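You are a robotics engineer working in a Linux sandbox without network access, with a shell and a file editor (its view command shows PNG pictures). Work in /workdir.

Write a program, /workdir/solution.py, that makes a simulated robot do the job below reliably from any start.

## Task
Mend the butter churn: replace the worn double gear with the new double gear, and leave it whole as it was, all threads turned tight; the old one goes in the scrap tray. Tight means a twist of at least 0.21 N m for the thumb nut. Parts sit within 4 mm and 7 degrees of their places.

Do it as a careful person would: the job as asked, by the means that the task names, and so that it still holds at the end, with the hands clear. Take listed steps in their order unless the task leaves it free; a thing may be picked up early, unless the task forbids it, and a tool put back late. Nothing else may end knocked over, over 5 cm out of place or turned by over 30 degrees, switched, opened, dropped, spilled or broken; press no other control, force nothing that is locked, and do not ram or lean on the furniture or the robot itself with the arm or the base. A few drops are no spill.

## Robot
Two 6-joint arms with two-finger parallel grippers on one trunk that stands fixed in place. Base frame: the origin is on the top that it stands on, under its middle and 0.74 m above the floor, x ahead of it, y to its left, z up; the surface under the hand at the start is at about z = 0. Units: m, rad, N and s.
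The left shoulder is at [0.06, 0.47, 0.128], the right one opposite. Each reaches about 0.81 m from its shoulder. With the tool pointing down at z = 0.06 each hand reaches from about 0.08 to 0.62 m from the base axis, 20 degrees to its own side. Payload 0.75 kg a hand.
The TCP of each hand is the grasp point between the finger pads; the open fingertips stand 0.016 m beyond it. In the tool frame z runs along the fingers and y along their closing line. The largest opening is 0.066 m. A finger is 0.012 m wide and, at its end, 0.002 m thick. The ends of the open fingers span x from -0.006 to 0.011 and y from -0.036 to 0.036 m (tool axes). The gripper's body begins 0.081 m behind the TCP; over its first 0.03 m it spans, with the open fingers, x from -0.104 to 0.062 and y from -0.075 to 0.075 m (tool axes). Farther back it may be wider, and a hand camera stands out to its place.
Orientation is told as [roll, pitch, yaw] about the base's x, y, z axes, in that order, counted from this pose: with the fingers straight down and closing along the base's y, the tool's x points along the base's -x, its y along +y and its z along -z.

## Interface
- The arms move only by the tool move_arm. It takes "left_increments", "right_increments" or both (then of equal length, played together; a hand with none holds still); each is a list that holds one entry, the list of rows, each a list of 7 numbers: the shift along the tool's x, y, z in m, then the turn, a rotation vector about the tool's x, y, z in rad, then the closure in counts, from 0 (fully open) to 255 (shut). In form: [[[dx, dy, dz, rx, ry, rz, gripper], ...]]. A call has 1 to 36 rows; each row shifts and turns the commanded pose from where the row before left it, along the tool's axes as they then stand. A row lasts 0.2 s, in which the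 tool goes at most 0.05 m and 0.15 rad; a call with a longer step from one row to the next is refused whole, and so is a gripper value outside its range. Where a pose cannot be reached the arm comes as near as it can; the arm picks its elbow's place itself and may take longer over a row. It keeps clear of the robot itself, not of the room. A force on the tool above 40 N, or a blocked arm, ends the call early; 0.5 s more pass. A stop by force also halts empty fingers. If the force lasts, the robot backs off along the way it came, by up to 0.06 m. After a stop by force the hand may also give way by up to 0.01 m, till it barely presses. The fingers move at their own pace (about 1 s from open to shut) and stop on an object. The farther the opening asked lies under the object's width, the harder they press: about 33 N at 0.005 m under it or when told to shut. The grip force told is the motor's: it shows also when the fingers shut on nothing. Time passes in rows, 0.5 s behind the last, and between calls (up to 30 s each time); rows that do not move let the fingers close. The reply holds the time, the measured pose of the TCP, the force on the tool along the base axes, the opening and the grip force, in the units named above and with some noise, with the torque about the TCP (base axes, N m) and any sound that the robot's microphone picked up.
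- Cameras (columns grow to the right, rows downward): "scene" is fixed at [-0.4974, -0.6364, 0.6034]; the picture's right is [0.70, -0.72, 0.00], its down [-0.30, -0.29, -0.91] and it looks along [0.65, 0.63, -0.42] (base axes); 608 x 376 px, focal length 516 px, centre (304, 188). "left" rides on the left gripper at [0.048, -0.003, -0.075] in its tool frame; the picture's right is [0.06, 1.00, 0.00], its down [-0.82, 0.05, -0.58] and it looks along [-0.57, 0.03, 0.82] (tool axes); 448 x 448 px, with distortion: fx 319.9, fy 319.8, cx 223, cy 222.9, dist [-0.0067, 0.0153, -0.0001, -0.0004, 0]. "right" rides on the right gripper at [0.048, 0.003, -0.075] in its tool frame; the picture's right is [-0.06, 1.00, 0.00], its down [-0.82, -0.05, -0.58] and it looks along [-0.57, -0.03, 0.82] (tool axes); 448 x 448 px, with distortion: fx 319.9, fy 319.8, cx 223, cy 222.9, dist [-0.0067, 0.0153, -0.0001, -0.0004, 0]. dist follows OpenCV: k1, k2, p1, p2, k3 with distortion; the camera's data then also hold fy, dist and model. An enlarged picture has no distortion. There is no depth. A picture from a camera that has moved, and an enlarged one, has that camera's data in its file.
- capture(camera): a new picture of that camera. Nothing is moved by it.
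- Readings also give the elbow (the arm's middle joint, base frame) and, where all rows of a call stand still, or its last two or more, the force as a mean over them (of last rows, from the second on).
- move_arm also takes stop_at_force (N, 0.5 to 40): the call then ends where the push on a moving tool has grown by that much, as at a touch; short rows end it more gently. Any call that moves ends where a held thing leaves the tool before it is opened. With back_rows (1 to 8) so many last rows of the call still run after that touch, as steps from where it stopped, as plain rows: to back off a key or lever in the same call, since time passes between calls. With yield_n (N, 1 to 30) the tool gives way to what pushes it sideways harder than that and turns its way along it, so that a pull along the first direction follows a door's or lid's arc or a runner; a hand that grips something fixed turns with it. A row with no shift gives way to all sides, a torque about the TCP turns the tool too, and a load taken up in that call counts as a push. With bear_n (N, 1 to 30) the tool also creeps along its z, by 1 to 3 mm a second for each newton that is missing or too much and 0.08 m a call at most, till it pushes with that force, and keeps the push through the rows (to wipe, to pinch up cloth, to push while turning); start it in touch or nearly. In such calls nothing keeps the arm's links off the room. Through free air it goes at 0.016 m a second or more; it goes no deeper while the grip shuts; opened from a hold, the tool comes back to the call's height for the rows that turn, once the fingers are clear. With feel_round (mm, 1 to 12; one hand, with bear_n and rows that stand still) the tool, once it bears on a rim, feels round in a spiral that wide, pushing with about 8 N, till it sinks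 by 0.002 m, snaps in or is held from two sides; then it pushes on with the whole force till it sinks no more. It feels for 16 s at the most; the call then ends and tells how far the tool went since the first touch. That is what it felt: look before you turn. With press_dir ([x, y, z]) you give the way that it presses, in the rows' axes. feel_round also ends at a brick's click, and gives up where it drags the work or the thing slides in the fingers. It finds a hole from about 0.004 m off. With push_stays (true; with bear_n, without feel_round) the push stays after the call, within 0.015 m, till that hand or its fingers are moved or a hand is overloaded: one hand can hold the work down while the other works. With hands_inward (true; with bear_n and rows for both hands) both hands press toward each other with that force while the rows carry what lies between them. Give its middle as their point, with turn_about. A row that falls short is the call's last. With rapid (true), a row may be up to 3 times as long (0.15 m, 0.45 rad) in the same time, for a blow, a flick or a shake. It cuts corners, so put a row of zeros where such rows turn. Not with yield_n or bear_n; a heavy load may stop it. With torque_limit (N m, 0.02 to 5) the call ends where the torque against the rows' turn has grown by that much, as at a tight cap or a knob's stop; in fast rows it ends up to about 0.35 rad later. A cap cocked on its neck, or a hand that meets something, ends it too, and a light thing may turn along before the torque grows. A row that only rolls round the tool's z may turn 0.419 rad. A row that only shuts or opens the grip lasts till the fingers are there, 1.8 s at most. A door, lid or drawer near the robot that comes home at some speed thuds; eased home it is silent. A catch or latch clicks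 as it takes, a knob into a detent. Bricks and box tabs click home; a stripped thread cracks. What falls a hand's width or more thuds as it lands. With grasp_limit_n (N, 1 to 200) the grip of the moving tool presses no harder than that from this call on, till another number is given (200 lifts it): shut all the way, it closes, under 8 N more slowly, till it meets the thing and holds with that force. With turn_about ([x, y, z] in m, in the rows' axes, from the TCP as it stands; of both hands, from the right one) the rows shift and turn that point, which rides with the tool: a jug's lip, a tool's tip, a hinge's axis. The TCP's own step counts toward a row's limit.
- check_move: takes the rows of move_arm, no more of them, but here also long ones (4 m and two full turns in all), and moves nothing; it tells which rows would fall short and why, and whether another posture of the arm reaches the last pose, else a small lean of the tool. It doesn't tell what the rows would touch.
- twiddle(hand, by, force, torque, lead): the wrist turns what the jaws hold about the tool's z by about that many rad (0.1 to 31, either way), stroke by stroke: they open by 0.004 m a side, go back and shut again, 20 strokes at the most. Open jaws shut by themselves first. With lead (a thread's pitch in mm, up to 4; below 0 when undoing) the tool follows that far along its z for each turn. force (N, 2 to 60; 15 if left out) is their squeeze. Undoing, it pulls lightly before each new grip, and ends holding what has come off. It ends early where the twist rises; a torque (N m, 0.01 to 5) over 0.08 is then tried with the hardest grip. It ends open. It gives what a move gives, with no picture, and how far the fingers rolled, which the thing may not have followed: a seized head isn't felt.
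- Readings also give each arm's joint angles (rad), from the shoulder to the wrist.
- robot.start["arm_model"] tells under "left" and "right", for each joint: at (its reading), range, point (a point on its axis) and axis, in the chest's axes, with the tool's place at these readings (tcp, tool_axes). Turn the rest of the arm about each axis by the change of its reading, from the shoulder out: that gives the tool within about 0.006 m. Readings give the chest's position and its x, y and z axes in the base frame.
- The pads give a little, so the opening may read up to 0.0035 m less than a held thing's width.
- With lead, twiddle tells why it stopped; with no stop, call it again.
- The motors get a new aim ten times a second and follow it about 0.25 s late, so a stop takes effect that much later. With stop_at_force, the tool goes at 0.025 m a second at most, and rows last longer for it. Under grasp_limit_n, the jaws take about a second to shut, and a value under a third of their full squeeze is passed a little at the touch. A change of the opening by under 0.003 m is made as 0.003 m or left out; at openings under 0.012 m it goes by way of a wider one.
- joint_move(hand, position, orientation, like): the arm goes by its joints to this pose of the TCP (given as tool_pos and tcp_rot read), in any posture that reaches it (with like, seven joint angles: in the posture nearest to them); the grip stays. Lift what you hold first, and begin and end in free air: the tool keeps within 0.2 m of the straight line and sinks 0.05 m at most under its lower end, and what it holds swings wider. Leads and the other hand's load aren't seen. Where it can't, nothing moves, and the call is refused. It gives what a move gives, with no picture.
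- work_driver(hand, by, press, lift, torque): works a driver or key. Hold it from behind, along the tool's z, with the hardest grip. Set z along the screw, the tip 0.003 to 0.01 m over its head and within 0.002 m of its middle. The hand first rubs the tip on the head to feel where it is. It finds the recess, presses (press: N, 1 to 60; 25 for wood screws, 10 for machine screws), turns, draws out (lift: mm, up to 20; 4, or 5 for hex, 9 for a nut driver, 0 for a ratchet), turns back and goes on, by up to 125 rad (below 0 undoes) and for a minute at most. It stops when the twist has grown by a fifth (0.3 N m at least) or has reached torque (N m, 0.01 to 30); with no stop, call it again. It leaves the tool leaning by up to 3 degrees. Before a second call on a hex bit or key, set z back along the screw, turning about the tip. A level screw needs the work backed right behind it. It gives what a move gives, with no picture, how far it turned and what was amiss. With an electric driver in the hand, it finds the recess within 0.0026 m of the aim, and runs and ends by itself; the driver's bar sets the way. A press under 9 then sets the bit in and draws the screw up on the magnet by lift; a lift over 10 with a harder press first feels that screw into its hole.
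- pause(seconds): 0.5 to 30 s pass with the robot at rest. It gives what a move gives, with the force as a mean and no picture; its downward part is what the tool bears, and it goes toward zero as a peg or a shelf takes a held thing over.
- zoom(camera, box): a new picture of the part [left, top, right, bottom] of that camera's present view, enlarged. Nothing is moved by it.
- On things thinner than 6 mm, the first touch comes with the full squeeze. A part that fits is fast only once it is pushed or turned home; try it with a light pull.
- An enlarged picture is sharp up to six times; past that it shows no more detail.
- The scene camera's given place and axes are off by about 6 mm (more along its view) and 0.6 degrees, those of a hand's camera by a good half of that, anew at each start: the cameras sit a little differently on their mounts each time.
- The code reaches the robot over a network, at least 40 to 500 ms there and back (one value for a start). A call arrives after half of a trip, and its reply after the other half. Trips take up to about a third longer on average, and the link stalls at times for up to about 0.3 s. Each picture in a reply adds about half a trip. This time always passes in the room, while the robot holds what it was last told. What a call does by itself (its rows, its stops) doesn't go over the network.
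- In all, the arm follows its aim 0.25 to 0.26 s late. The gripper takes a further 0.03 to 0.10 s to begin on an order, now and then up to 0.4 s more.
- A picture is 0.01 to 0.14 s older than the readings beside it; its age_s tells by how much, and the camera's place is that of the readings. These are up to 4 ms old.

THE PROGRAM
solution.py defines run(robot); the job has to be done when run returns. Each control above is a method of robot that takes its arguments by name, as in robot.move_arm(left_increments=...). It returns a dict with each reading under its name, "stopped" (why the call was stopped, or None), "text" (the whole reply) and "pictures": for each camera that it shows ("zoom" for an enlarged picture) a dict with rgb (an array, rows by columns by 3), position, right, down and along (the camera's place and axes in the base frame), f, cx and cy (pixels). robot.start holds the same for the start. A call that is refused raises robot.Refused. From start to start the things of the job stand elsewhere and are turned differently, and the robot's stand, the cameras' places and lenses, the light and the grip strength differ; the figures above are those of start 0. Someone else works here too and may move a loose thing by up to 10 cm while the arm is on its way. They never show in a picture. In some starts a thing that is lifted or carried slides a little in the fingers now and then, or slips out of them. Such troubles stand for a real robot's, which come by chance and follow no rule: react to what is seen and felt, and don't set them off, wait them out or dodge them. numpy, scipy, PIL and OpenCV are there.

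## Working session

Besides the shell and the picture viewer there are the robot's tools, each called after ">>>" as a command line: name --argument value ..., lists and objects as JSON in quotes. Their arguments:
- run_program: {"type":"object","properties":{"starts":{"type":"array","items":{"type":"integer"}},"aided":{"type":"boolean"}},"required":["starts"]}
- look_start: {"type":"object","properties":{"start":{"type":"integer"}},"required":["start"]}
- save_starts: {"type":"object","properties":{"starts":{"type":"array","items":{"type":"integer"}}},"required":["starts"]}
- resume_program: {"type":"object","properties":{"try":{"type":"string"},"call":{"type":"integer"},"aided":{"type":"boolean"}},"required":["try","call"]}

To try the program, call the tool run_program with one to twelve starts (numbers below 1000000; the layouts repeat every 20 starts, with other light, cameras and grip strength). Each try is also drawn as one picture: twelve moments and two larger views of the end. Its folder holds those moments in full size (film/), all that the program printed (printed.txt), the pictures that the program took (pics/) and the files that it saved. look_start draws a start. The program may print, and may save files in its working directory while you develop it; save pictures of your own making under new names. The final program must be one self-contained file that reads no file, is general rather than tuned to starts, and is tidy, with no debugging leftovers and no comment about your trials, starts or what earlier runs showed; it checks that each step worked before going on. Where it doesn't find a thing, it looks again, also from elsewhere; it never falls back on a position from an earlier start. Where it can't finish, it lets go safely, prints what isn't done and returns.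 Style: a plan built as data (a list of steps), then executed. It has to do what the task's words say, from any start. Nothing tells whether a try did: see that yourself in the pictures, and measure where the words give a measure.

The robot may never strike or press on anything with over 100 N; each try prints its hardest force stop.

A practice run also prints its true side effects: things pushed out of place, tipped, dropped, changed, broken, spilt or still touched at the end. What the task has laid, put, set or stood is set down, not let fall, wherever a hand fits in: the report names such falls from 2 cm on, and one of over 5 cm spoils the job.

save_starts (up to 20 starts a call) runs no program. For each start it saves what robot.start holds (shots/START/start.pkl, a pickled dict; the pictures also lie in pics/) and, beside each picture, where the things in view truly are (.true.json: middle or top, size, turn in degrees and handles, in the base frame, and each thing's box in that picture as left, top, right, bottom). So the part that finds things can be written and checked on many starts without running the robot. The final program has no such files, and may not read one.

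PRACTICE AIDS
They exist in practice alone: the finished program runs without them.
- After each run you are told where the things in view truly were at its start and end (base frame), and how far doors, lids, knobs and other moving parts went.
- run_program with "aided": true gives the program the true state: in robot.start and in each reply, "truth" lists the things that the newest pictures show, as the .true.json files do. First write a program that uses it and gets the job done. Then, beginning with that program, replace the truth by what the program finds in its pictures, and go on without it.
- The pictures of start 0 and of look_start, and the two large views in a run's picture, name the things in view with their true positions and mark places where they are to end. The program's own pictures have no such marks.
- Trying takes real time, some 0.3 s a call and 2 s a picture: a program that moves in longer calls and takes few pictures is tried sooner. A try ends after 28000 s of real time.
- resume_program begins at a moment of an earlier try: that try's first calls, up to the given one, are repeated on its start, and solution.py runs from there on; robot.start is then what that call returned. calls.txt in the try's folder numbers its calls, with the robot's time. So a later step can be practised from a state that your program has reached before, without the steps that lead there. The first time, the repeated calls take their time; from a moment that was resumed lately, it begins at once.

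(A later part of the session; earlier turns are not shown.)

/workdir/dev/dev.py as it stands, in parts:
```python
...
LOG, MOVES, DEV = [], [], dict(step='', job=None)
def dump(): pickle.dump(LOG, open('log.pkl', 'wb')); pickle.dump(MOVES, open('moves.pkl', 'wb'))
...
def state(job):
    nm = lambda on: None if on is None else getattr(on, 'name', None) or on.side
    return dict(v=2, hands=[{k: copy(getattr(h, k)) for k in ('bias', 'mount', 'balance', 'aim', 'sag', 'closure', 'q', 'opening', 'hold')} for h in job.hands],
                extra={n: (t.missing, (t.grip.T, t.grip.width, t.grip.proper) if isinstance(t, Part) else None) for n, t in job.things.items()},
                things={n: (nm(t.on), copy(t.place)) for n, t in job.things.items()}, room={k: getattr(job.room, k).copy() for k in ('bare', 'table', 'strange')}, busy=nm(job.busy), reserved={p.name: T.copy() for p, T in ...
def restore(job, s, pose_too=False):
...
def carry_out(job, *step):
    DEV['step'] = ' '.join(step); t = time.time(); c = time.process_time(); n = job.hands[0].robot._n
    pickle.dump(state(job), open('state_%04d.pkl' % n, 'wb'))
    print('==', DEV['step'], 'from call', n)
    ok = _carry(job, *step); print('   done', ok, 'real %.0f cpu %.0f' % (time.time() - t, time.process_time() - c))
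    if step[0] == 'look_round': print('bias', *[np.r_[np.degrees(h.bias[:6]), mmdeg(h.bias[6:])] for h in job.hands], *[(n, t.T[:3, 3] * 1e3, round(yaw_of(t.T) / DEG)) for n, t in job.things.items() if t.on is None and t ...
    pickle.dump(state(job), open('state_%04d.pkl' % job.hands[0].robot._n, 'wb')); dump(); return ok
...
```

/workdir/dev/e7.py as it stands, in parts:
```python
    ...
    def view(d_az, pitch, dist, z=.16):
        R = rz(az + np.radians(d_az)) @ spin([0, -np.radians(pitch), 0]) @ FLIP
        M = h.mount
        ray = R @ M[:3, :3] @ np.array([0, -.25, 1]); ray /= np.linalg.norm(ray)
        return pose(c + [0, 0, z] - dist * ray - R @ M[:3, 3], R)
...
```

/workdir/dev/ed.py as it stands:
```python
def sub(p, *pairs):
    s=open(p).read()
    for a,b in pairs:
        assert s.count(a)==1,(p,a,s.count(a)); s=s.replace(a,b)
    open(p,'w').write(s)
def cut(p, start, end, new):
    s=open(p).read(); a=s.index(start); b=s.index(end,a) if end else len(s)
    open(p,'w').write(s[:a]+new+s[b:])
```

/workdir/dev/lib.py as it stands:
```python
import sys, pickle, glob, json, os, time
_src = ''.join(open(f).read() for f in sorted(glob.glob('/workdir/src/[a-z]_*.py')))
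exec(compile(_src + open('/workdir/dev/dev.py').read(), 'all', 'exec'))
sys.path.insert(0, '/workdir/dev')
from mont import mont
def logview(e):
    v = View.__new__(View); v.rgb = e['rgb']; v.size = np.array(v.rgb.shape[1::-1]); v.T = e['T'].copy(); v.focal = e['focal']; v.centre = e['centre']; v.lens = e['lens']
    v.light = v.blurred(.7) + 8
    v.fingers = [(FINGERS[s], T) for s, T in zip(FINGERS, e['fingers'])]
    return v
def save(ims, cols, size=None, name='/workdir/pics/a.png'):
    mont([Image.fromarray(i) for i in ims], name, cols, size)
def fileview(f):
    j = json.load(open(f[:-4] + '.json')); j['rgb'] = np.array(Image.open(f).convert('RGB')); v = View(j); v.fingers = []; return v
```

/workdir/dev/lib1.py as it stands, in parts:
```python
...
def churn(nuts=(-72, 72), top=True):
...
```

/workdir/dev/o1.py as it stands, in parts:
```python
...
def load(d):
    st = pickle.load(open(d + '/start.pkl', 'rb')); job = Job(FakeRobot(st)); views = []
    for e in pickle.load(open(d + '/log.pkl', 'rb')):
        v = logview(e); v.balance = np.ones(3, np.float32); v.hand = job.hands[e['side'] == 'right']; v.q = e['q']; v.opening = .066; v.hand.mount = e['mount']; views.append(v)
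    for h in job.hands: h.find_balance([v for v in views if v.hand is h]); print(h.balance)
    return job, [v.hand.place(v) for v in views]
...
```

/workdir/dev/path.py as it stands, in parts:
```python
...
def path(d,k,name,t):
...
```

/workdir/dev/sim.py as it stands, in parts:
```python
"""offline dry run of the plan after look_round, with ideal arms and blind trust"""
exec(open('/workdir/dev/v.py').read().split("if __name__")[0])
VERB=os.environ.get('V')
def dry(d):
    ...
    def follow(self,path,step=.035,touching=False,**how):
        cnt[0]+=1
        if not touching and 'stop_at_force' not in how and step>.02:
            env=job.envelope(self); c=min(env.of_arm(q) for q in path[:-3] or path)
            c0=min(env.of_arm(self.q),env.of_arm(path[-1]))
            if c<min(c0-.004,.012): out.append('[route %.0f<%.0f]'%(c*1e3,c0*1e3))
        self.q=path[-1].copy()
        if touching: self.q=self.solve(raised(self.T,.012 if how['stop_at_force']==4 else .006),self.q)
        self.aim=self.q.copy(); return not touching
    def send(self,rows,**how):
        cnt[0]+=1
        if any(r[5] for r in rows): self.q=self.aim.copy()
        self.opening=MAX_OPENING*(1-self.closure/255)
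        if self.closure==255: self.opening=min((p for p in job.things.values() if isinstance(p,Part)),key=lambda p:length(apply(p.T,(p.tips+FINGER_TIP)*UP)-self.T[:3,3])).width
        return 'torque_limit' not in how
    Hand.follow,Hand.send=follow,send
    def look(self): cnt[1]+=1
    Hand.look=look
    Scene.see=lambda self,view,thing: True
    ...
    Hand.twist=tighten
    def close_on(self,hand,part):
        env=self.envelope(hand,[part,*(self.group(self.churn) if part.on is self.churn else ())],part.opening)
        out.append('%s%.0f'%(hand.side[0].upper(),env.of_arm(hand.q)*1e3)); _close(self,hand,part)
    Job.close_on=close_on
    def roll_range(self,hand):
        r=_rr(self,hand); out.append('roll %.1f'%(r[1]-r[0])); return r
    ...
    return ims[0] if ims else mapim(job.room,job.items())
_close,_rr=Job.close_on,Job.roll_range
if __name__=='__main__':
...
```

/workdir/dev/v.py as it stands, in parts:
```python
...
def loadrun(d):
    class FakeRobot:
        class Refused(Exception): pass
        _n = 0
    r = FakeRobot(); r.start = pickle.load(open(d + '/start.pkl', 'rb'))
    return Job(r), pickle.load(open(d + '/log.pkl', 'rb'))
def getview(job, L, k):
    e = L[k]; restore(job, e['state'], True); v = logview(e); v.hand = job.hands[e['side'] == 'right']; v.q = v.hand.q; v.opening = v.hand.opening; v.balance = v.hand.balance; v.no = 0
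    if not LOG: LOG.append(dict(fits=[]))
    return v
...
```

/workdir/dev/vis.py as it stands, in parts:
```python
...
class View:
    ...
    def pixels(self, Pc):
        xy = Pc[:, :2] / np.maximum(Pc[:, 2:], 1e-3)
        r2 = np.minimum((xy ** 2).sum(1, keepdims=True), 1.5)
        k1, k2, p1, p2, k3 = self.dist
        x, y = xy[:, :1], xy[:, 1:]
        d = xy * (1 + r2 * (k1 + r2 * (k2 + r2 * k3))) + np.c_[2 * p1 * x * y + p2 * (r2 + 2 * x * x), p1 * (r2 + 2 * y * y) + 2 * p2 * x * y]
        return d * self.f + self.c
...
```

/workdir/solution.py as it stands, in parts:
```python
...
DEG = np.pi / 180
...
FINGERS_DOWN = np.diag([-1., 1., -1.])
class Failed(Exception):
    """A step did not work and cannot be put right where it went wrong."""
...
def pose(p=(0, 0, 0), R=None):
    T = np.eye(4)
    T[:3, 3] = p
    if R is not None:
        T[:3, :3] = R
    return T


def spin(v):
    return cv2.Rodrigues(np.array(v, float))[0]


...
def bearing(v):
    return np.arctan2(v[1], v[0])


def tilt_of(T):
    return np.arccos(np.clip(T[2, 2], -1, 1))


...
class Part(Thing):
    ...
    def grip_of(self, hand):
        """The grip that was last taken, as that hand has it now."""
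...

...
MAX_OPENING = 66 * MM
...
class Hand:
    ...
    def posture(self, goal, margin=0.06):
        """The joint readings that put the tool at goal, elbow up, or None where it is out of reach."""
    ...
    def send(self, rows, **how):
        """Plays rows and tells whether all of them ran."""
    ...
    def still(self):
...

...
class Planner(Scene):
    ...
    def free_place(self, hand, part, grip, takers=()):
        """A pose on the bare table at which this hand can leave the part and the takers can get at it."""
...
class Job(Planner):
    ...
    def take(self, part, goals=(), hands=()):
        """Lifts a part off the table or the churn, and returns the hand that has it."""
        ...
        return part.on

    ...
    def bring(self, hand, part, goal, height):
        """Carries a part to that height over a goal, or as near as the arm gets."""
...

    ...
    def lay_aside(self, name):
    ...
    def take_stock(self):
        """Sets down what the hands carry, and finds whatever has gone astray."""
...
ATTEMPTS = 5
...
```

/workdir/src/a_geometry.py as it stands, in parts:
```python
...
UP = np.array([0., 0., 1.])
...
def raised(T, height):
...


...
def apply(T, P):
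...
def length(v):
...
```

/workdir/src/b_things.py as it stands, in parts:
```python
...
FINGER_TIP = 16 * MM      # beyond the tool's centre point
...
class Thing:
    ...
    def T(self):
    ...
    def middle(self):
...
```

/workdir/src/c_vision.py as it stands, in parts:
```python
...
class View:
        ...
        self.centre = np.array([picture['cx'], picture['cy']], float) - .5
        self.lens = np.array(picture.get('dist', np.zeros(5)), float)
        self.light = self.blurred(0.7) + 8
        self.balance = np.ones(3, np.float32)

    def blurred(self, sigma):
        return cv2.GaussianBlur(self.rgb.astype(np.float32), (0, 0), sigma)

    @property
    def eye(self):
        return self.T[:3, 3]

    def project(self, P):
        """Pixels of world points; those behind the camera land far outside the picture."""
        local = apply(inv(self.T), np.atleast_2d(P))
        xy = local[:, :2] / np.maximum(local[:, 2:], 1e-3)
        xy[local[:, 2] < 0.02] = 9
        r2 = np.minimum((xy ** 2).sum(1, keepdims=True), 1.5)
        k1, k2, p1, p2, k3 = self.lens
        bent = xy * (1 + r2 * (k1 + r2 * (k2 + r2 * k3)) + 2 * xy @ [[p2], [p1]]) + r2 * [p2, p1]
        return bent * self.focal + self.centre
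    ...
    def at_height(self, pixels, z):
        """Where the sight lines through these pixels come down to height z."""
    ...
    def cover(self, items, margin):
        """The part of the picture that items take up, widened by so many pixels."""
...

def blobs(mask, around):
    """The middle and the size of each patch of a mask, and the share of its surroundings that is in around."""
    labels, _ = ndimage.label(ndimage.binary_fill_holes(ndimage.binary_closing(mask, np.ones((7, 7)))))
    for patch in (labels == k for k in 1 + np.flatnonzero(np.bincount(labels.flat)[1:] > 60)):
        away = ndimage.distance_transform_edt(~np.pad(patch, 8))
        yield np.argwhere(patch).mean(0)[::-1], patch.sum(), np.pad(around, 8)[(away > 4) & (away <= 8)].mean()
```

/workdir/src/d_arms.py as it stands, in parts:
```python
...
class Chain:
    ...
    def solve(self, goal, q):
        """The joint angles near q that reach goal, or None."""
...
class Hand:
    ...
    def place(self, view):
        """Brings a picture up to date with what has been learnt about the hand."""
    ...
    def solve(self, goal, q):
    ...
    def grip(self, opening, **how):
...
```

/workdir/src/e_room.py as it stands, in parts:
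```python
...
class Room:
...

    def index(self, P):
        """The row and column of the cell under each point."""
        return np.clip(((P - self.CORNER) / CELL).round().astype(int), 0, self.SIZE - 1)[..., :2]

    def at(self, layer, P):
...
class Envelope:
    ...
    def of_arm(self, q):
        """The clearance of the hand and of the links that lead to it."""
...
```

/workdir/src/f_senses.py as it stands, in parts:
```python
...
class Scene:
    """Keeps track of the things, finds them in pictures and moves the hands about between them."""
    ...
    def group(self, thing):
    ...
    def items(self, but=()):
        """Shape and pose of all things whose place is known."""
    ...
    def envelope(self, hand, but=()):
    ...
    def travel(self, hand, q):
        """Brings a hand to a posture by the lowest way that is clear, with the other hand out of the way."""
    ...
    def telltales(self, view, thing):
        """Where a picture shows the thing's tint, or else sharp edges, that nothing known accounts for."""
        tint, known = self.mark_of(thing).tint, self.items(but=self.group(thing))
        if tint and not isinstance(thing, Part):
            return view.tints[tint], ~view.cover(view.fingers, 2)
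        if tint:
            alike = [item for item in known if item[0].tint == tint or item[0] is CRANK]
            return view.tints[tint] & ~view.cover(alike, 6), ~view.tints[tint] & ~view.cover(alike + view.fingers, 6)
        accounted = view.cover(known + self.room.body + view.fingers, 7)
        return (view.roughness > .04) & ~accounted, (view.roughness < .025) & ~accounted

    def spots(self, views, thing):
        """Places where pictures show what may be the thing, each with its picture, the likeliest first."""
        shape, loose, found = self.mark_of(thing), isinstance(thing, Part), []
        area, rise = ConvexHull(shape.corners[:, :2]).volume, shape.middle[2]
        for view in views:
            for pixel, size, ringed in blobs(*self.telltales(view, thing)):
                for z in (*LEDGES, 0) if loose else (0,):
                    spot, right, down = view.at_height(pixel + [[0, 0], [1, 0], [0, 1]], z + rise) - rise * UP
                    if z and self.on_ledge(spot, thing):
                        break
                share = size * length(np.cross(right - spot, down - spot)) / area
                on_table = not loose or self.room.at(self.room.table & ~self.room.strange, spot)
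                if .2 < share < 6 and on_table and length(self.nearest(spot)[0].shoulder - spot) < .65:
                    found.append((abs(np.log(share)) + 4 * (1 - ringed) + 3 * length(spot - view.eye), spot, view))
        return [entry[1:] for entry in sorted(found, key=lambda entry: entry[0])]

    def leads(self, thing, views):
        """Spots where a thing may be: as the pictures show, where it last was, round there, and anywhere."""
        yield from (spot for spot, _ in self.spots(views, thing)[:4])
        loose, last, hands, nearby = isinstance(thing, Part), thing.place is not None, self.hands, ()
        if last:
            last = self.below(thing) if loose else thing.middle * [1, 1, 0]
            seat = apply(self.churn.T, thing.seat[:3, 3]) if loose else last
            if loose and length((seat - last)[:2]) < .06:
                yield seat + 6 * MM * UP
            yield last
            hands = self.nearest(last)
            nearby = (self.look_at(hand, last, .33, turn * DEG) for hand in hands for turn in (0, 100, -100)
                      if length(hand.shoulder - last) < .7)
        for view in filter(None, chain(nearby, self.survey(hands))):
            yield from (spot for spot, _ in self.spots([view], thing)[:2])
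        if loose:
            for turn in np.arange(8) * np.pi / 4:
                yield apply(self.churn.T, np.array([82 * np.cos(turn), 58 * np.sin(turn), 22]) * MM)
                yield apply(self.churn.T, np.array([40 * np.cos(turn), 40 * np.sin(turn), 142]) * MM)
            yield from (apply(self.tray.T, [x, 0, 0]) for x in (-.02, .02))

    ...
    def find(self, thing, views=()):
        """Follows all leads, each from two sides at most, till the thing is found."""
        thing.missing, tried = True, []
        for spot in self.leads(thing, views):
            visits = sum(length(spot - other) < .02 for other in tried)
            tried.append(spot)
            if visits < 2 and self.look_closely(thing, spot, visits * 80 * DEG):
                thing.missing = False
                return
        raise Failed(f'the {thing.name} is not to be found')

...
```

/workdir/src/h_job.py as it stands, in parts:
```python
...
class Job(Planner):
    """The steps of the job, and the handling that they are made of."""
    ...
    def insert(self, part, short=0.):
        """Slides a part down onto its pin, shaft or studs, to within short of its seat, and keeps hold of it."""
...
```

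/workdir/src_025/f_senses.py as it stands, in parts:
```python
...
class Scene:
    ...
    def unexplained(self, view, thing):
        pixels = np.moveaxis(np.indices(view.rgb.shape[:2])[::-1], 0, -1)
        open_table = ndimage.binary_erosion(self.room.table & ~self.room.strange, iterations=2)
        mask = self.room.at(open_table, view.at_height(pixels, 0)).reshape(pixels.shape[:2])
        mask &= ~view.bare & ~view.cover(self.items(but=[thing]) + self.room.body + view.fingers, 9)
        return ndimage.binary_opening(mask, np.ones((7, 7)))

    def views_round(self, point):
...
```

```bash
cd /workdir; python3 - <<'E'
import sys; sys.path.insert(0,'/workdir/dev')
from ed import sub, cut
sub('dev/sim.py',
("self.opening=min((p for p in job.things.values() if isinstance(p,Part)),key=lambda p:length(apply(p.T,(p.tips+FINGER_TIP)*UP)-self.T[:3,3])).width",
 "self.opening=min((p for p in job.things.values() if isinstance(p,Part)),key=lambda p:length((p.T@p.grip.T)[:3,3]-self.T[:3,3])).grip.width"),
("    def look(self): cnt[1]+=1\n","    def look(self): cnt[1]+=1; return 1\n"),
("""    def close_on(self,hand,part):
        env=self.envelope(hand,[part,*(self.group(self.churn) if part.on is self.churn else ())],part.opening)
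        out.append('%s%.0f'%(hand.side[0].upper(),env.of_arm(hand.q)*1e3)); _close(self,hand,part)
    Job.close_on=close_on
""","""    def close_on(self,hand,part,h):
        env=self.envelope(hand,[part,*(self.group(self.churn) if part.on is self.churn else ())])
        out.append('%s%.0f%s'%(hand.side[0].upper(),env.of_arm(hand.q)*1e3,'' if part.grip.proper else '*')); _close(self,hand,part,h)
    Job.lift=close_on
"""),
("Job.close_on,Job.roll_range","Job.lift,Job.roll_range"),
("self.q=self.solve(raised(self.T,.012 if how['stop_at_force']==4 else .006),self.q)","self.q=self.solve(raised(self.T,.012 if how['stop_at_force']==4 else .006),self.q)"),
)
E
time OMP_NUM_THREADS=1 python3 dev/sim.py runs/019_start5 runs/019_start8 runs/020_start4[0-9] runs/020_start51 runs/024_start6[058] runs/025_* 2>&1 | cut -c1-520
```

```text
runs/020_start41 [262, 77] bridge | cap R25 | crank R25 | collar R25 | first nut roll 5.7 R25 | second nut roll 5.7 R25 | bridge R25 | crank gear R25 | worn gear R25 L6 | new gear R25 | crank gear R16 | bridge R16 | second nut R12 roll 5.7 | first nut R15 roll 5.7 | collar R19 | crank R13 | cap R24 | rest
runs/020_start42 [278, 80] bridge | cap R25 | crank R25 | collar R25 | first nut roll 5.7 R25 | second nut roll 5.7 R25 | bridge R25 | crank gear R25 | worn gear R25 L9 (4s) | new gear L25 R18 (5s) | crank gear R22 | bridge R18 | second nut R17 roll 5.7 | first nut R25 roll 5.7 | collar R25 | crank R13 | cap R25 | rest
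runs/020_start43 [261, 77] bridge | cap R25 | crank R25 | collar R25 | first nut roll 5.7 R25 | second nut roll 5.7 R25 | bridge R25 | crank gear R25 | worn gear R25 L16 | new gear R25 | crank gear R17 | bridge R21 | second nut R9 roll 5.7 | first nut R18 roll 5.7 | collar R21 | crank R18 | cap R20 | rest
runs/019_start5 [366, 103] bridge | cap R25 | crank R25 | collar R25 (6s) | first nut roll 2.8 R22 (10s) | second nut L10 roll 5.7 R25 (18s) | bridge R25 | crank gear L9 R25 (8s) | worn gear L12 R25 L14 (6s) | new gear R12 | crank gear R18 | bridge R9 | second nut L25 R19 roll 5.7 (7s) | first nut L25 R19 roll 2.8 (7s) | collar R10 | crank R18 | cap L25 R16 (4s) | rest
runs/019_start8 [257, 74] bridge | cap R25 | crank R25 | collar R25 | first nut roll 5.7 L25 | second nut roll 5.7 R25 | bridge R25 | crank gear R25 | worn gear L25 | new gear L25 | crank gear R25 | bridge R25 | second nut R25 roll 5.7 | first nut L25 roll 5.7 | collar R25 | crank R16 | cap R25 | rest
runs/020_start44 [309, 88] bridge | cap R25 | crank R25 | collar R25 | first nut roll 2.2 R19 | second nut roll 5.7 R25 | bridge R25 | crank gear R25 | worn gear R25 L10 | new gear R25 | crank gear R19 | bridge R20 | second nut R18 roll 5.7 | first nut R9 roll 2.2 (4s) | collar R16 | crank R18 | cap R21 | rest
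runs/020_start40 [301, 87] bridge | cap R25 | crank R25 | collar R25 | first nut roll 2.4 R17 | second nut roll 5.7 R25 | bridge R25 | crank gear R25 | worn gear R25 L20 (4s) | new gear R25 | crank gear R22 | bridge R16 | second nut R18 roll 5.7 | first nut R19 roll 2.4 | collar R19 | crank R25 | cap R21 | rest
runs/020_start46 [272, 80] bridge | cap R25 | crank R25 | collar R25 | first nut roll 5.7 R25 | second nut roll 5.7 R25 | bridge R25 | crank gear R25 | worn gear R25 L13 | new gear L25 R18 (5s) | crank gear R16 | bridge R22 | second nut R19 roll 5.7 | first nut R9 roll 5.7 | collar R22 | crank R25 | cap R22 | rest
runs/020_start47 [272, 80] bridge | cap R25 | crank R25 | collar R25 | first nut roll 5.7 R25 | second nut roll 5.7 R25 | bridge R25 | crank gear R25 | worn gear R25 L20 (4s) | new gear L25 R16 (5s) | crank gear R20 | bridge R25 | second nut R18 roll 5.7 | first nut R17 roll 5.7 | collar R16 | crank R13 | cap R24 | rest
runs/020_start49 [264, 77] bridge | cap R25 | crank R25 | collar R25 | first nut roll 5.7 R25 | second nut roll 5.7 R25 | bridge R25 | crank gear R25 | worn gear R25 L9 | new gear R23 | crank gear R21 | bridge R21 | second nut R15 roll 5.7 | first nut R18 roll 5.7 | collar [route 11<16] R18 | crank R13 | cap R23 | rest
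runs/020_start51 [266, 77] bridge | cap R25 | crank R25 | collar R25 | first nut roll 5.7 L25 | second nut roll 5.7 R25 | bridge R25 | crank gear R25 | worn gear L25 | new gear L25* L21 (10s) | crank gear R25 | bridge R25 | second nut R25 roll 5.7 | first nut L25 roll 5.7 | collar R25 | crank R16 | cap R25 | rest
runs/024_start60 [301, 87] bridge | cap R25 | crank R25 | collar R25 | first nut roll 2.4 R19 | second nut roll 5.7 R25 | bridge R25 | crank gear R25 | worn gear R25 L17 | new gear R25 | crank gear R20 | bridge R20 | second nut R19 roll 5.7 | first nut R18 roll 2.4 | collar R20 | crank R25 | cap R20 | rest
runs/025_start72 [250, 74] bridge | cap R25 | crank R25 | collar R25 | first nut roll 5.7 R25 | second nut roll 5.7 R25 | bridge R25 | crank gear R25 | worn gear R25 | new gear R24 | crank gear R16 | bridge R21 | second nut R15 roll 5.7 | first nut R19 roll 5.7 | collar R24 | crank R17 | cap R23 | rest
runs/025_start73 [262, 77] bridge | cap R25 | crank R25 | collar R25 | first nut roll 5.7 R25 | second nut roll 5.7 R25 | bridge R25 | crank gear R25 | worn gear R25 L18 (4s) | new gear R16 | crank gear R25 | bridge R25 | second nut R14 roll 5.7 (4s) | first nut R24 roll 5.7 (4s) | collar R25 | crank R17 | cap [route 5<18] R25 [route 5<15] | rest
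runs/024_start65 [388, 109] bridge | cap R25 | crank R25 (9s) | collar R25 (13s) | first nut L15 roll 2.8 R22 (32s) | second nut L8 roll 5.7 R25 (33s) | bridge [route 9<14] R25 (5s) | crank gear L13 R25 (21s) | worn gear [route 11<15] L25 R25 L25 (5s) | new gear L25 R25 (5s) | crank gear R9 | bridge R10 | second nut L25 R19 roll 5.7 (6s) | first nut L25 R19 roll 2.8 (7s) | collar L25 R20 (6s) | crank R10 | cap R16 | rest
runs/024_start68 [257, 74] bridge | cap R25 | crank R25 | collar R25 | first nut roll 5.7 L25 | second nut roll 5.7 R25 | bridge R25 | crank gear R25 | worn gear L25 | new gear L25 | crank gear R25 | bridge R25 | second nut R25 roll 5.7 | first nut L25 roll 5.7 | collar R25 | crank R16 | cap R25 | rest
runs/025_start85 [386, 109] bridge | cap R25 | crank R25 | collar R25 (5s) | first nut roll 2.8 R22 (8s) | second nut L21 roll 5.7 R25 (7s) | bridge R25 | crank gear L9 L17 R25 (13s) | worn gear L25 R25 L22 (4s) | new gear L25 R21 | crank gear R13 | bridge R19 | second nut L25 R19 roll 5.7 (6s) | first nut L25 R19 roll 2.8 (6s) | collar R10 | crank R15 | cap L25 R16 | rest
runs/025_start71 [266, 77] bridge | cap R25 | crank R25 | collar R25 | first nut roll 5.7 L25 | second nut roll 5.7 R25 | bridge R25 | crank gear R25 | worn gear L25 | new gear L25* L21 (10s) | crank gear R25 | bridge R25 | second nut R25 roll 5.7 | first nut L25 roll 5.7 | collar R25 | crank R16 | cap R25 | rest
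real	5m35.484s
user	10m45.211s
sys	0m0.722s
```

```bash
cd /workdir; cat > dev/s1.py <<'E'
exec(open('/workdir/dev/v.py').read().split("if __name__")[0])
def one(d):
    job,L=loadrun(d); DEV['job']=job
    s=pickle.load(open(sorted(glob.glob(d+'/state_*'))[1],'rb'))
    ks=[k for k,e in enumerate(L) if e['tag']=='look_round' and 'find' not in e['who']]
    views=[getview(job,L,k) for k in ks]
    restore(job,s,True); views=[v.hand.place(v) for v in views]
    out=[d]
    for name in ('scrap tray','new gear'):
        t=job.things[name]; true=t.middle*[1,1,0]; keep=t.place; t.place=None
        t0=time.time(); sp=job.spots(views,t); t.place=keep
        out.append('%s %s (%.0fs)'%(name,''.join('+' if length(p-true)<.03 else '-' for p,_ in sp),time.time()-t0))
    print(*out,flush=True)
if __name__=='__main__':
    from multiprocessing import Pool
    Pool(2).map(one,sys.argv[1:])
E
time OMP_NUM_THREADS=1 python3 dev/s1.py runs/019_start5 runs/019_start8 runs/020_start4[0-9] runs/020_start51 runs/024_start6[058] runs/025_* 2>&1 | cut -c1-220
```

```text
runs/020_start41 scrap tray +++++++-++-+ (1s) new gear +++++++-+--+-++---------------+--- (3s)
runs/019_start5 scrap tray +++++++++ (1s) new gear ++++++-+--++----------------------- (3s)
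runs/020_start42 scrap tray +++++++++-- (1s) new gear ++++----+-+++-++--------------- (3s)
runs/019_start8 scrap tray +++++++- (1s) new gear +++++-++++++------------------+---------------- (3s)
runs/020_start43 scrap tray +++++++++ (1s) new gear +-+--++-+-+++++--------- (3s)
runs/020_start40 scrap tray ++++++++++++++++-- (2s) new gear ++++++++++-+--++++++------++----------+--+------------------- (5s)
runs/020_start44 scrap tray +++++++++- (1s) new gear ++++++----------+----++-+-+---------- (3s)
runs/020_start49 scrap tray ++++++++- (1s) new gear ++++--+++-++------------------ (3s)
runs/020_start46 scrap tray ++++++++++ (1s) new gear +++-+-+----+++-------------- (2s)
runs/020_start51 scrap tray ++++++++--+ (1s) new gear ++++++--+-+--------------------- (3s)
runs/020_start47 scrap tray +++++++++ (1s) new gear ++++++--------+--++----- (3s)
runs/024_start60 scrap tray +++++++++ (1s) new gear +++++----++-+-+----------- (3s)
runs/024_start65 scrap tray ++++++++++ (1s) new gear +++++++++-------------+------- (3s)
runs/025_start72 scrap tray ++++++++++ (1s) new gear ++++++---+---+++------ (3s)
runs/024_start68 scrap tray ++++++++ (1s) new gear +++-++++++++-+---+----------------- (3s)
runs/025_start73 scrap tray ++++++++ (1s) new gear +++--+++++-+--+----------+--------- (3s)
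runs/025_start71 scrap tray +++++++--- (1s) new gear +++++++-+---------------------- (3s)
runs/025_start85 scrap tray +++++++++- (1s) new gear +++++++-++---+------------------------ (3s)
real	0m40.860s
user	1m6.982s
sys	0m8.920s
```

```bash
cd /workdir; cat > dev/s2.py <<'E'
exec(open('/workdir/dev/v.py').read().split("if __name__")[0])
d=sys.argv[1]; name=sys.argv[2]
job,L=loadrun(d); DEV['job']=job
s=pickle.load(open(sorted(glob.glob(d+'/state_*'))[1],'rb'))
idx=[k for a in sys.argv[3:] for k in (range(*map(int,a.split(':'))) if ':' in a else [int(a)]) if k<len(L)]
ims=[]
for k in idx:
    v=getview(job,L,k)
    if L[k]['tag']=='look_round': restore(job,s,True); v=v.hand.place(v)
    else:
        for n,x in s['room'].items(): setattr(job.room,n,x)
    t=job.things[name]; m,a=job.telltales(v,t)
    im=v.rgb.copy(); im[m]=(im[m]*.4+[150,0,150]).astype(np.uint8)
    for j,(p,_) in enumerate(job.spots([v],t)):
        u=v.project(p+t.shape.middle[2]*UP)[0].astype(int); cv2.circle(im,tuple(map(int,u)),22,(0,255,0),2); cv2.putText(im,str(j),tuple(map(int,u+20)),0,.7,(0,255,0),2)
    cv2.putText(im,str(k),(4,20),0,.6,(255,255,0),2); ims.append(im)
save(ims,4,400)
E
python3 dev/s2.py runs/025_start73 'new gear' 0:12
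```

```text
(no output)
```

View /workdir/pics/a.png

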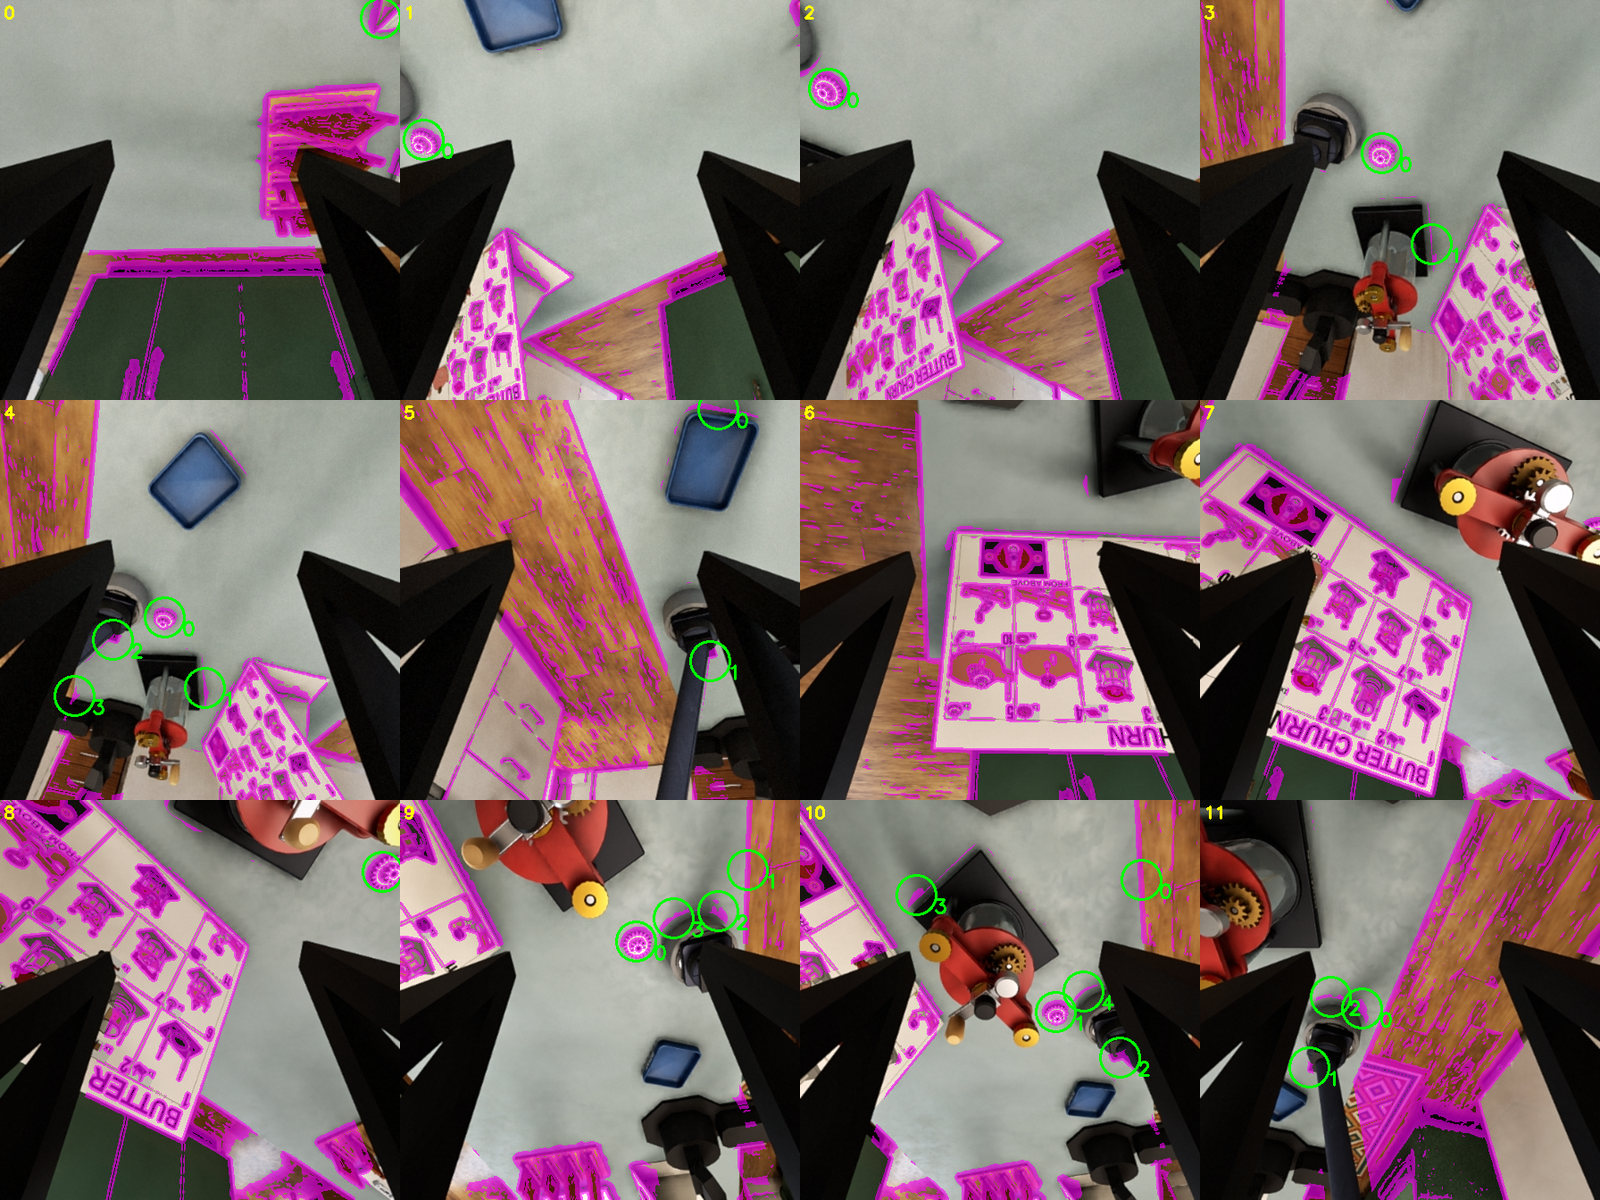

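```bash
cd /workdir; python3 - <<'E'
import sys; sys.path.insert(0,'/workdir/dev')
from ed import sub, cut
sub('src/f_senses.py',
('''        accounted = view.cover(known + self.room.body + view.fingers, 7)
        return (view.roughness > .04) & ~accounted, (view.roughness < .025) & ~accounted
''','''        pixels = np.moveaxis(np.indices(view.rgb.shape[:2])[::-1], 0, -1)
        table = self.room.at(ndimage.binary_erosion(self.room.open), view.at_height(pixels, 0))
        table = table.reshape(pixels.shape[:2]) & ~view.cover(known + self.room.body + view.fingers, 7)
        edged = ndimage.binary_opening(filled(table & (view.roughness > .04)), np.ones((11, 11)))
        return edged, table & (view.roughness < .025)
'''),
('self.room.at(self.room.table & ~self.room.strange, spot)','self.room.at(self.room.open, spot)'),
('''        loose, last, hands, nearby = isinstance(thing, Part), thing.place is not None, self.hands, ()
        if last:
''','''        loose, hands, nearby = isinstance(thing, Part), self.hands, ()
        if thing.place is not None:
'''))
sub('src/c_vision.py',
('''def blobs(mask, around):''','''def filled(mask):
    return ndimage.binary_fill_holes(ndimage.binary_closing(mask, np.ones((7, 7))))


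def blobs(mask, around):'''),
('ndimage.label(ndimage.binary_fill_holes(ndimage.binary_closing(mask, np.ones((7, 7)))))','ndimage.label(filled(mask))'))
sub('src/e_room.py',
('''    def index(self, P):''','''    @property
    def open(self):
        return self.table & ~self.strange

    def index(self, P):'''))
E
time OMP_NUM_THREADS=1 python3 dev/s1.py runs/019_start5 runs/019_start8 runs/020_start4[0-9] runs/020_start51 runs/024_start6[058] runs/025_* 2>&1 | cut -c1-220
cat > dev/drop.py <<'E'

# ---- drop tests: let parts fall in various ways, and recover them
def drop(self, name, how, seed):
    part = self.things[name]; rng = np.random.default_rng(seed)
    if DEV.get('dropped') != (name, how, seed):
        DEV['dropped'] = (name, how, seed)
        hand = self.take(part)
        if how == 'churn':
            T = hand.T.copy(); a = rng.uniform(0, 6.28); T[:3, 3] = apply(self.churn.T, [.05 * np.cos(a), .04 * np.sin(a), .27])
            q = hand.posture(T)
            if q is None:
                T[:3, :3] = spin(bearing(T[:3, 3] - hand.shoulder) * UP) @ FINGERS_DOWN; q = hand.posture(T)
            self.travel(hand, q)
        else:
            goal = self.free_place(hand, part, replace(part.grip_of(hand), proper=False))
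            self.bring(hand, part, goal, .1)
            env = self.envelope(hand)
            for k in range(200):
                T = raised(hand.T, rng.uniform(-.04, .03)) @ pose(R=spin([rng.uniform(-.2, .2), rng.choice([-1, 1]) * how * DEG, 0]))
                T = pose(T[:3, 3], spin(rng.uniform(-2, 2) * UP) @ T[:3, :3])
                q = hand.posture(T)
                if q is not None and env.of_arm(q) > .02: self.travel(hand, q); break
        hand.grip(MAX_OPENING); hand.send([hand.still()] * 8)
        print('DROP', name, how, 'from', (part.middle * 1e3).round())
        raise Failed('dropped')
    self.lay_aside(name)
Job.drop = drop
_find = Scene.find
def _fi(self, thing, views=()):
    n = len(LOG); _find(self, thing, views)
    print('FOUND', thing.name, 'after', len(LOG) - n, 'pictures at', (thing.middle * 1e3).round(), 'tilt %.0f' % (tilt_of(thing.T) / DEG), getattr(thing.on, 'name', None), 'view', len(LOG) - 1)
Scene.find = _fi
def carry_out(job, action, *names):
    DEV['step'] = ' '.join(map(str, (action, *names))); t = time.time(); n = job.hands[0].robot._n
    pickle.dump(state(job), open('state_%04d.pkl' % n, 'wb')); print('==', DEV['step'], 'from call', n); ok = False
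    for _ in range(ATTEMPTS):
        try:
            job.take_stock(); getattr(job, action)(*names); ok = True; break
        except Failed as trouble:
            print(DEV['step'] + ':', trouble)
            if 'not to be found' in str(trouble): break
    print('   done', ok, 'real %.0f' % (time.time() - t)); pickle.dump(state(job), open('state_%04d.pkl' % job.hands[0].robot._n, 'wb')); dump(); return ok
E
cat > dev/p5.py <<'E'
PLAN = [('look_round',), ('lay_aside', 'cap'), ('lay_aside', 'crank'), ('lay_aside', 'collar'), ('unscrew', 'first nut'),
        ('drop', 'first nut', 75, 1), ('drop', 'first nut', 85, 2), ('drop', 'new gear', 80, 3), ('drop', 'crank', 70, 4), ('drop', 'cap', 80, 5), ('drop', 'first nut', 'churn', 6), ('drop', 'collar', 'churn', 7), ('rest',)]
def _run(robot):
    job = Job(robot)
    for step in PLAN:
        if not carry_out(job, *step): return
E
cat > dev/mk.sh <<'E'
#!/bin/sh
cd /workdir && cat src/[a-z]_*.py dev/dev.py $(for p in "$@"; do echo dev/$p.py; done) > solution.py && python3 -c "import solution; solution.run"
E
sh dev/mk.sh drop p5
```

```text
runs/020_start41 scrap tray +++++++-++-+ (1s) new gear +++++++++++--+------ (3s)
runs/019_start5 scrap tray +++++++++ (1s) new gear ++++++++--+-------------------- (3s)
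runs/020_start42 scrap tray +++++++++-- (1s) new gear +++++--+++-++----- (3s)
runs/019_start8 scrap tray +++++++- (1s) new gear +++++++-++++------+------ (3s)
runs/020_start43 scrap tray +++++++++ (1s) new gear +++++++++---+ (2s)
runs/020_start40 scrap tray ++++++++++++++++-- (1s) new gear +++++++++++++++-++------+---- (5s)
runs/020_start44 scrap tray +++++++++- (1s) new gear +++++++----++------- (3s)
runs/020_start49 scrap tray ++++++++- (1s) new gear +++++++++------ (3s)
runs/020_start46 scrap tray ++++++++++ (1s) new gear +++++++--+-- (3s)
runs/020_start51 scrap tray ++++++++--+ (1s) new gear ++++++++------- (3s)
runs/020_start47 scrap tray +++++++++ (1s) new gear ++++++-------------------- (3s)
runs/024_start60 scrap tray +++++++++ (1s) new gear +++++++-++----- (3s)
runs/024_start65 scrap tray ++++++++++ (1s) new gear ++++++++-+------------------+---- (3s)
runs/025_start72 scrap tray ++++++++++ (1s) new gear +++++++++---- (3s)
runs/024_start68 scrap tray ++++++++ (1s) new gear ++++++++++++------ (3s)
runs/025_start73 scrap tray ++++++++ (1s) new gear ++++++++++--------- (2s)
runs/025_start71 scrap tray +++++++--- (1s) new gear ++++++++----- (2s)
runs/025_start85 scrap tray +++++++++- (1s) new gear ++++++++------+-------------+----- (3s)
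real	0m37.752s
user	1m5.362s
sys	0m4.993s
```

>>> run_program --starts '[88,94]' --aided true

```text
start 88: the program ran to its end; ended at 1006 s after 444 calls; force stops 0; side effects: none; picture: runs/026_start88/film.png
truly, at the start (base frame, m): churn frame middle [0.182, -0.007, 0.096], turned -48.0 degrees; churn jar middle [0.182, -0.007, 0.078], turned -48.0 degrees; churn paddle middle [0.182, -0.007, 0.094], turned -48.0 degrees; gear plate middle [0.182, -0.007, 0.148], turned -48.0 degrees; new double gear middle [0.36, 0.127, 0.011], turned -111.0 degrees; crank gear middle [0.182, -0.007, 0.183], turned -48.0 degrees; gear bridge middle [0.182, -0.007, 0.16], turned -48.0 degrees; crank collar middle [0.182, -0.007, 0.183], turned -48.0 degrees; churn crank middle [0.185, -0.004, 0.208], turned -48.0 degrees; crank cap middle [0.182, -0.007, 0.211], turned -48.0 degrees; thumb nut middle [0.133, 0.046, 0.186], turned -48.0 degrees; thumb nut middle [0.23, -0.061, 0.186], turned -48.0 degrees; worn double gear middle [0.157, -0.029, 0.153], turned -48.0 degrees; churn scrap top [0.056, 0.25, 0.004], turned -73.0 degrees; leaflet middle [0.478, -0.194, 0.133], turned -82.0 degrees; scrap tray middle [0.056, 0.25, 0.011], turned -73.0 degrees
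truly, at the end (base frame, m): 
er 1 pictures at [130. 285.   7.] tilt 180 None view 62
FOUND first nut after 1 pictures at [128. 281.   6.] tilt 180 None view 66
drop first nut 85 2: the first nut does not stand free
FOUND first nut after 1 pictures at [131. 279.   6.] tilt 179 None view 70
FOUND first nut after 1 pictures at [131. 284.   7.] tilt 179 None view 73
FOUND first nut after 1 pictures at [166. 296.   6.] tilt 179 None view 76
drop first nut 85 2: the part slipped out of the left hand
FOUND first nut after 1 pictures at [113. 293.   6.] tilt 179 None view 79
FOUND first nut after 1 pictures at [126. 286.   7.] tilt 179 None view 83
FOUND first nut after 1 pictures at [138. 305.   6.] tilt 179 None view 86
FOUND first nut after 1 pictures at [168. 292.   7.] tilt 179 None view 89
FOUND first nut after 1 pictures at [129. 285.   6.] tilt 180 None view 92
drop first nut 85 2: the first nut does not stand free

start 94: the program ran to its end; ended at 640 s after 295 calls; force stops 0; side effects: none; picture: runs/026_start94/film.png
truly, at the start (base frame, m): churn frame middle [0.091, -0.206, 0.096], turned -35.0 degrees; churn jar middle [0.091, -0.206, 0.078], turned -35.0 degrees; churn paddle middle [0.091, -0.206, 0.094], turned -35.0 degrees; gear plate middle [0.091, -0.206, 0.148], turned -35.0 degrees; new double gear middle [0.111, 0.035, 0.011], turned -29.0 degrees; crank gear middle [0.091, -0.206, 0.183], turned -35.0 degrees; gear bridge middle [0.091, -0.206, 0.16], turned -35.0 degrees; churn crank middle [0.093, -0.203, 0.208], turned -35.0 degrees; crank cap middle [0.091, -0.206, 0.211], turned -35.0 degrees; thumb nut middle [0.032, -0.165, 0.186], turned -35.0 degrees; thumb nut middle [0.15, -0.247, 0.186], turned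 -35.0 degrees; worn double gear middle [0.072, -0.233, 0.153], turned -35.0 degrees; leaflet middle [0.391, -0.305, 0.133], turned -93.0 degrees; window gable middle [0.32, 0.575, 0.073], turned 90.0 degrees; door gable middle [0.38, 0.575, 0.073], turned 90.0 degrees; gingerbread wall middle [0.44, 0.575, 0.045], turned 90.0 degrees
truly, at the end (base frame, m): churn frame middle [0.09, -0.207, 0.096], turned -34.0 degrees; churn jar middle [0.09, -0.207, 0.078], turned -34.0 degrees; churn paddle middle [0.09, -0.207, 0.094], turned -34.0 degrees; gear plate middle [0.09, -0.207, 0.148], turned -34.0 degrees; new double gear middle [0.111, 0.035, 0.011], turned -29.0 degrees; crank gear middle [0.09, -0.207, 0.183], turned -34.0 degrees; gear bridge middle [0.09, -0.207, 0.16], turned -34.0 degrees; crank collar middle [0.098, -0.065, 0.005], turned -34.0 degrees; churn crank middle [0.2, -0.101, 0.021], turned 40.0 degrees; crank cap middle [-0.027, -0.293, 0.008], turned 88.0 degrees; thumb nut middle [0.144, -0.117, 0.008], turned -105.0 degrees; thumb nut middle [0.15, -0.247, 0.186], turned -34.0 degrees; worn double gear middle [0.072, -0.233, 0.153], turned -34.0 degrees; scrap tray middle [0.293, 0.074, 0.011], turned -150.0 degrees; leaflet middle [0.391, -0.305, 0.133], turned -93.0 degrees
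FOUND scrap tray after 1 pictures at [294.  74.   6.] tilt 3 None view 20
FOUND new gear after 1 pictures at [111.  37.  -1.] tilt 180 None view 21
DROP first nut 75 from [127. -30. 132.]
drop first nut 75 1: dropped
FOUND first nut after 1 pictures at [112. -32.   7.] tilt 1 None view 43
DROP first nut 85 from [139. -29. 112.]
drop first nut 85 2: dropped
FOUND first nut after 1 pictures at [138. -30.   7.] tilt 1 None view 45
drop new gear 80 3: the fingers do not get round the new gear
drop new gear 80 3: the fingers do not get round the new gear
drop new gear 80 3: the fingers do not get round the new gear
drop new gear 80 3: the fingers do not get round the new gear
drop new gear 80 3: the fingers do not get round the new gear
```

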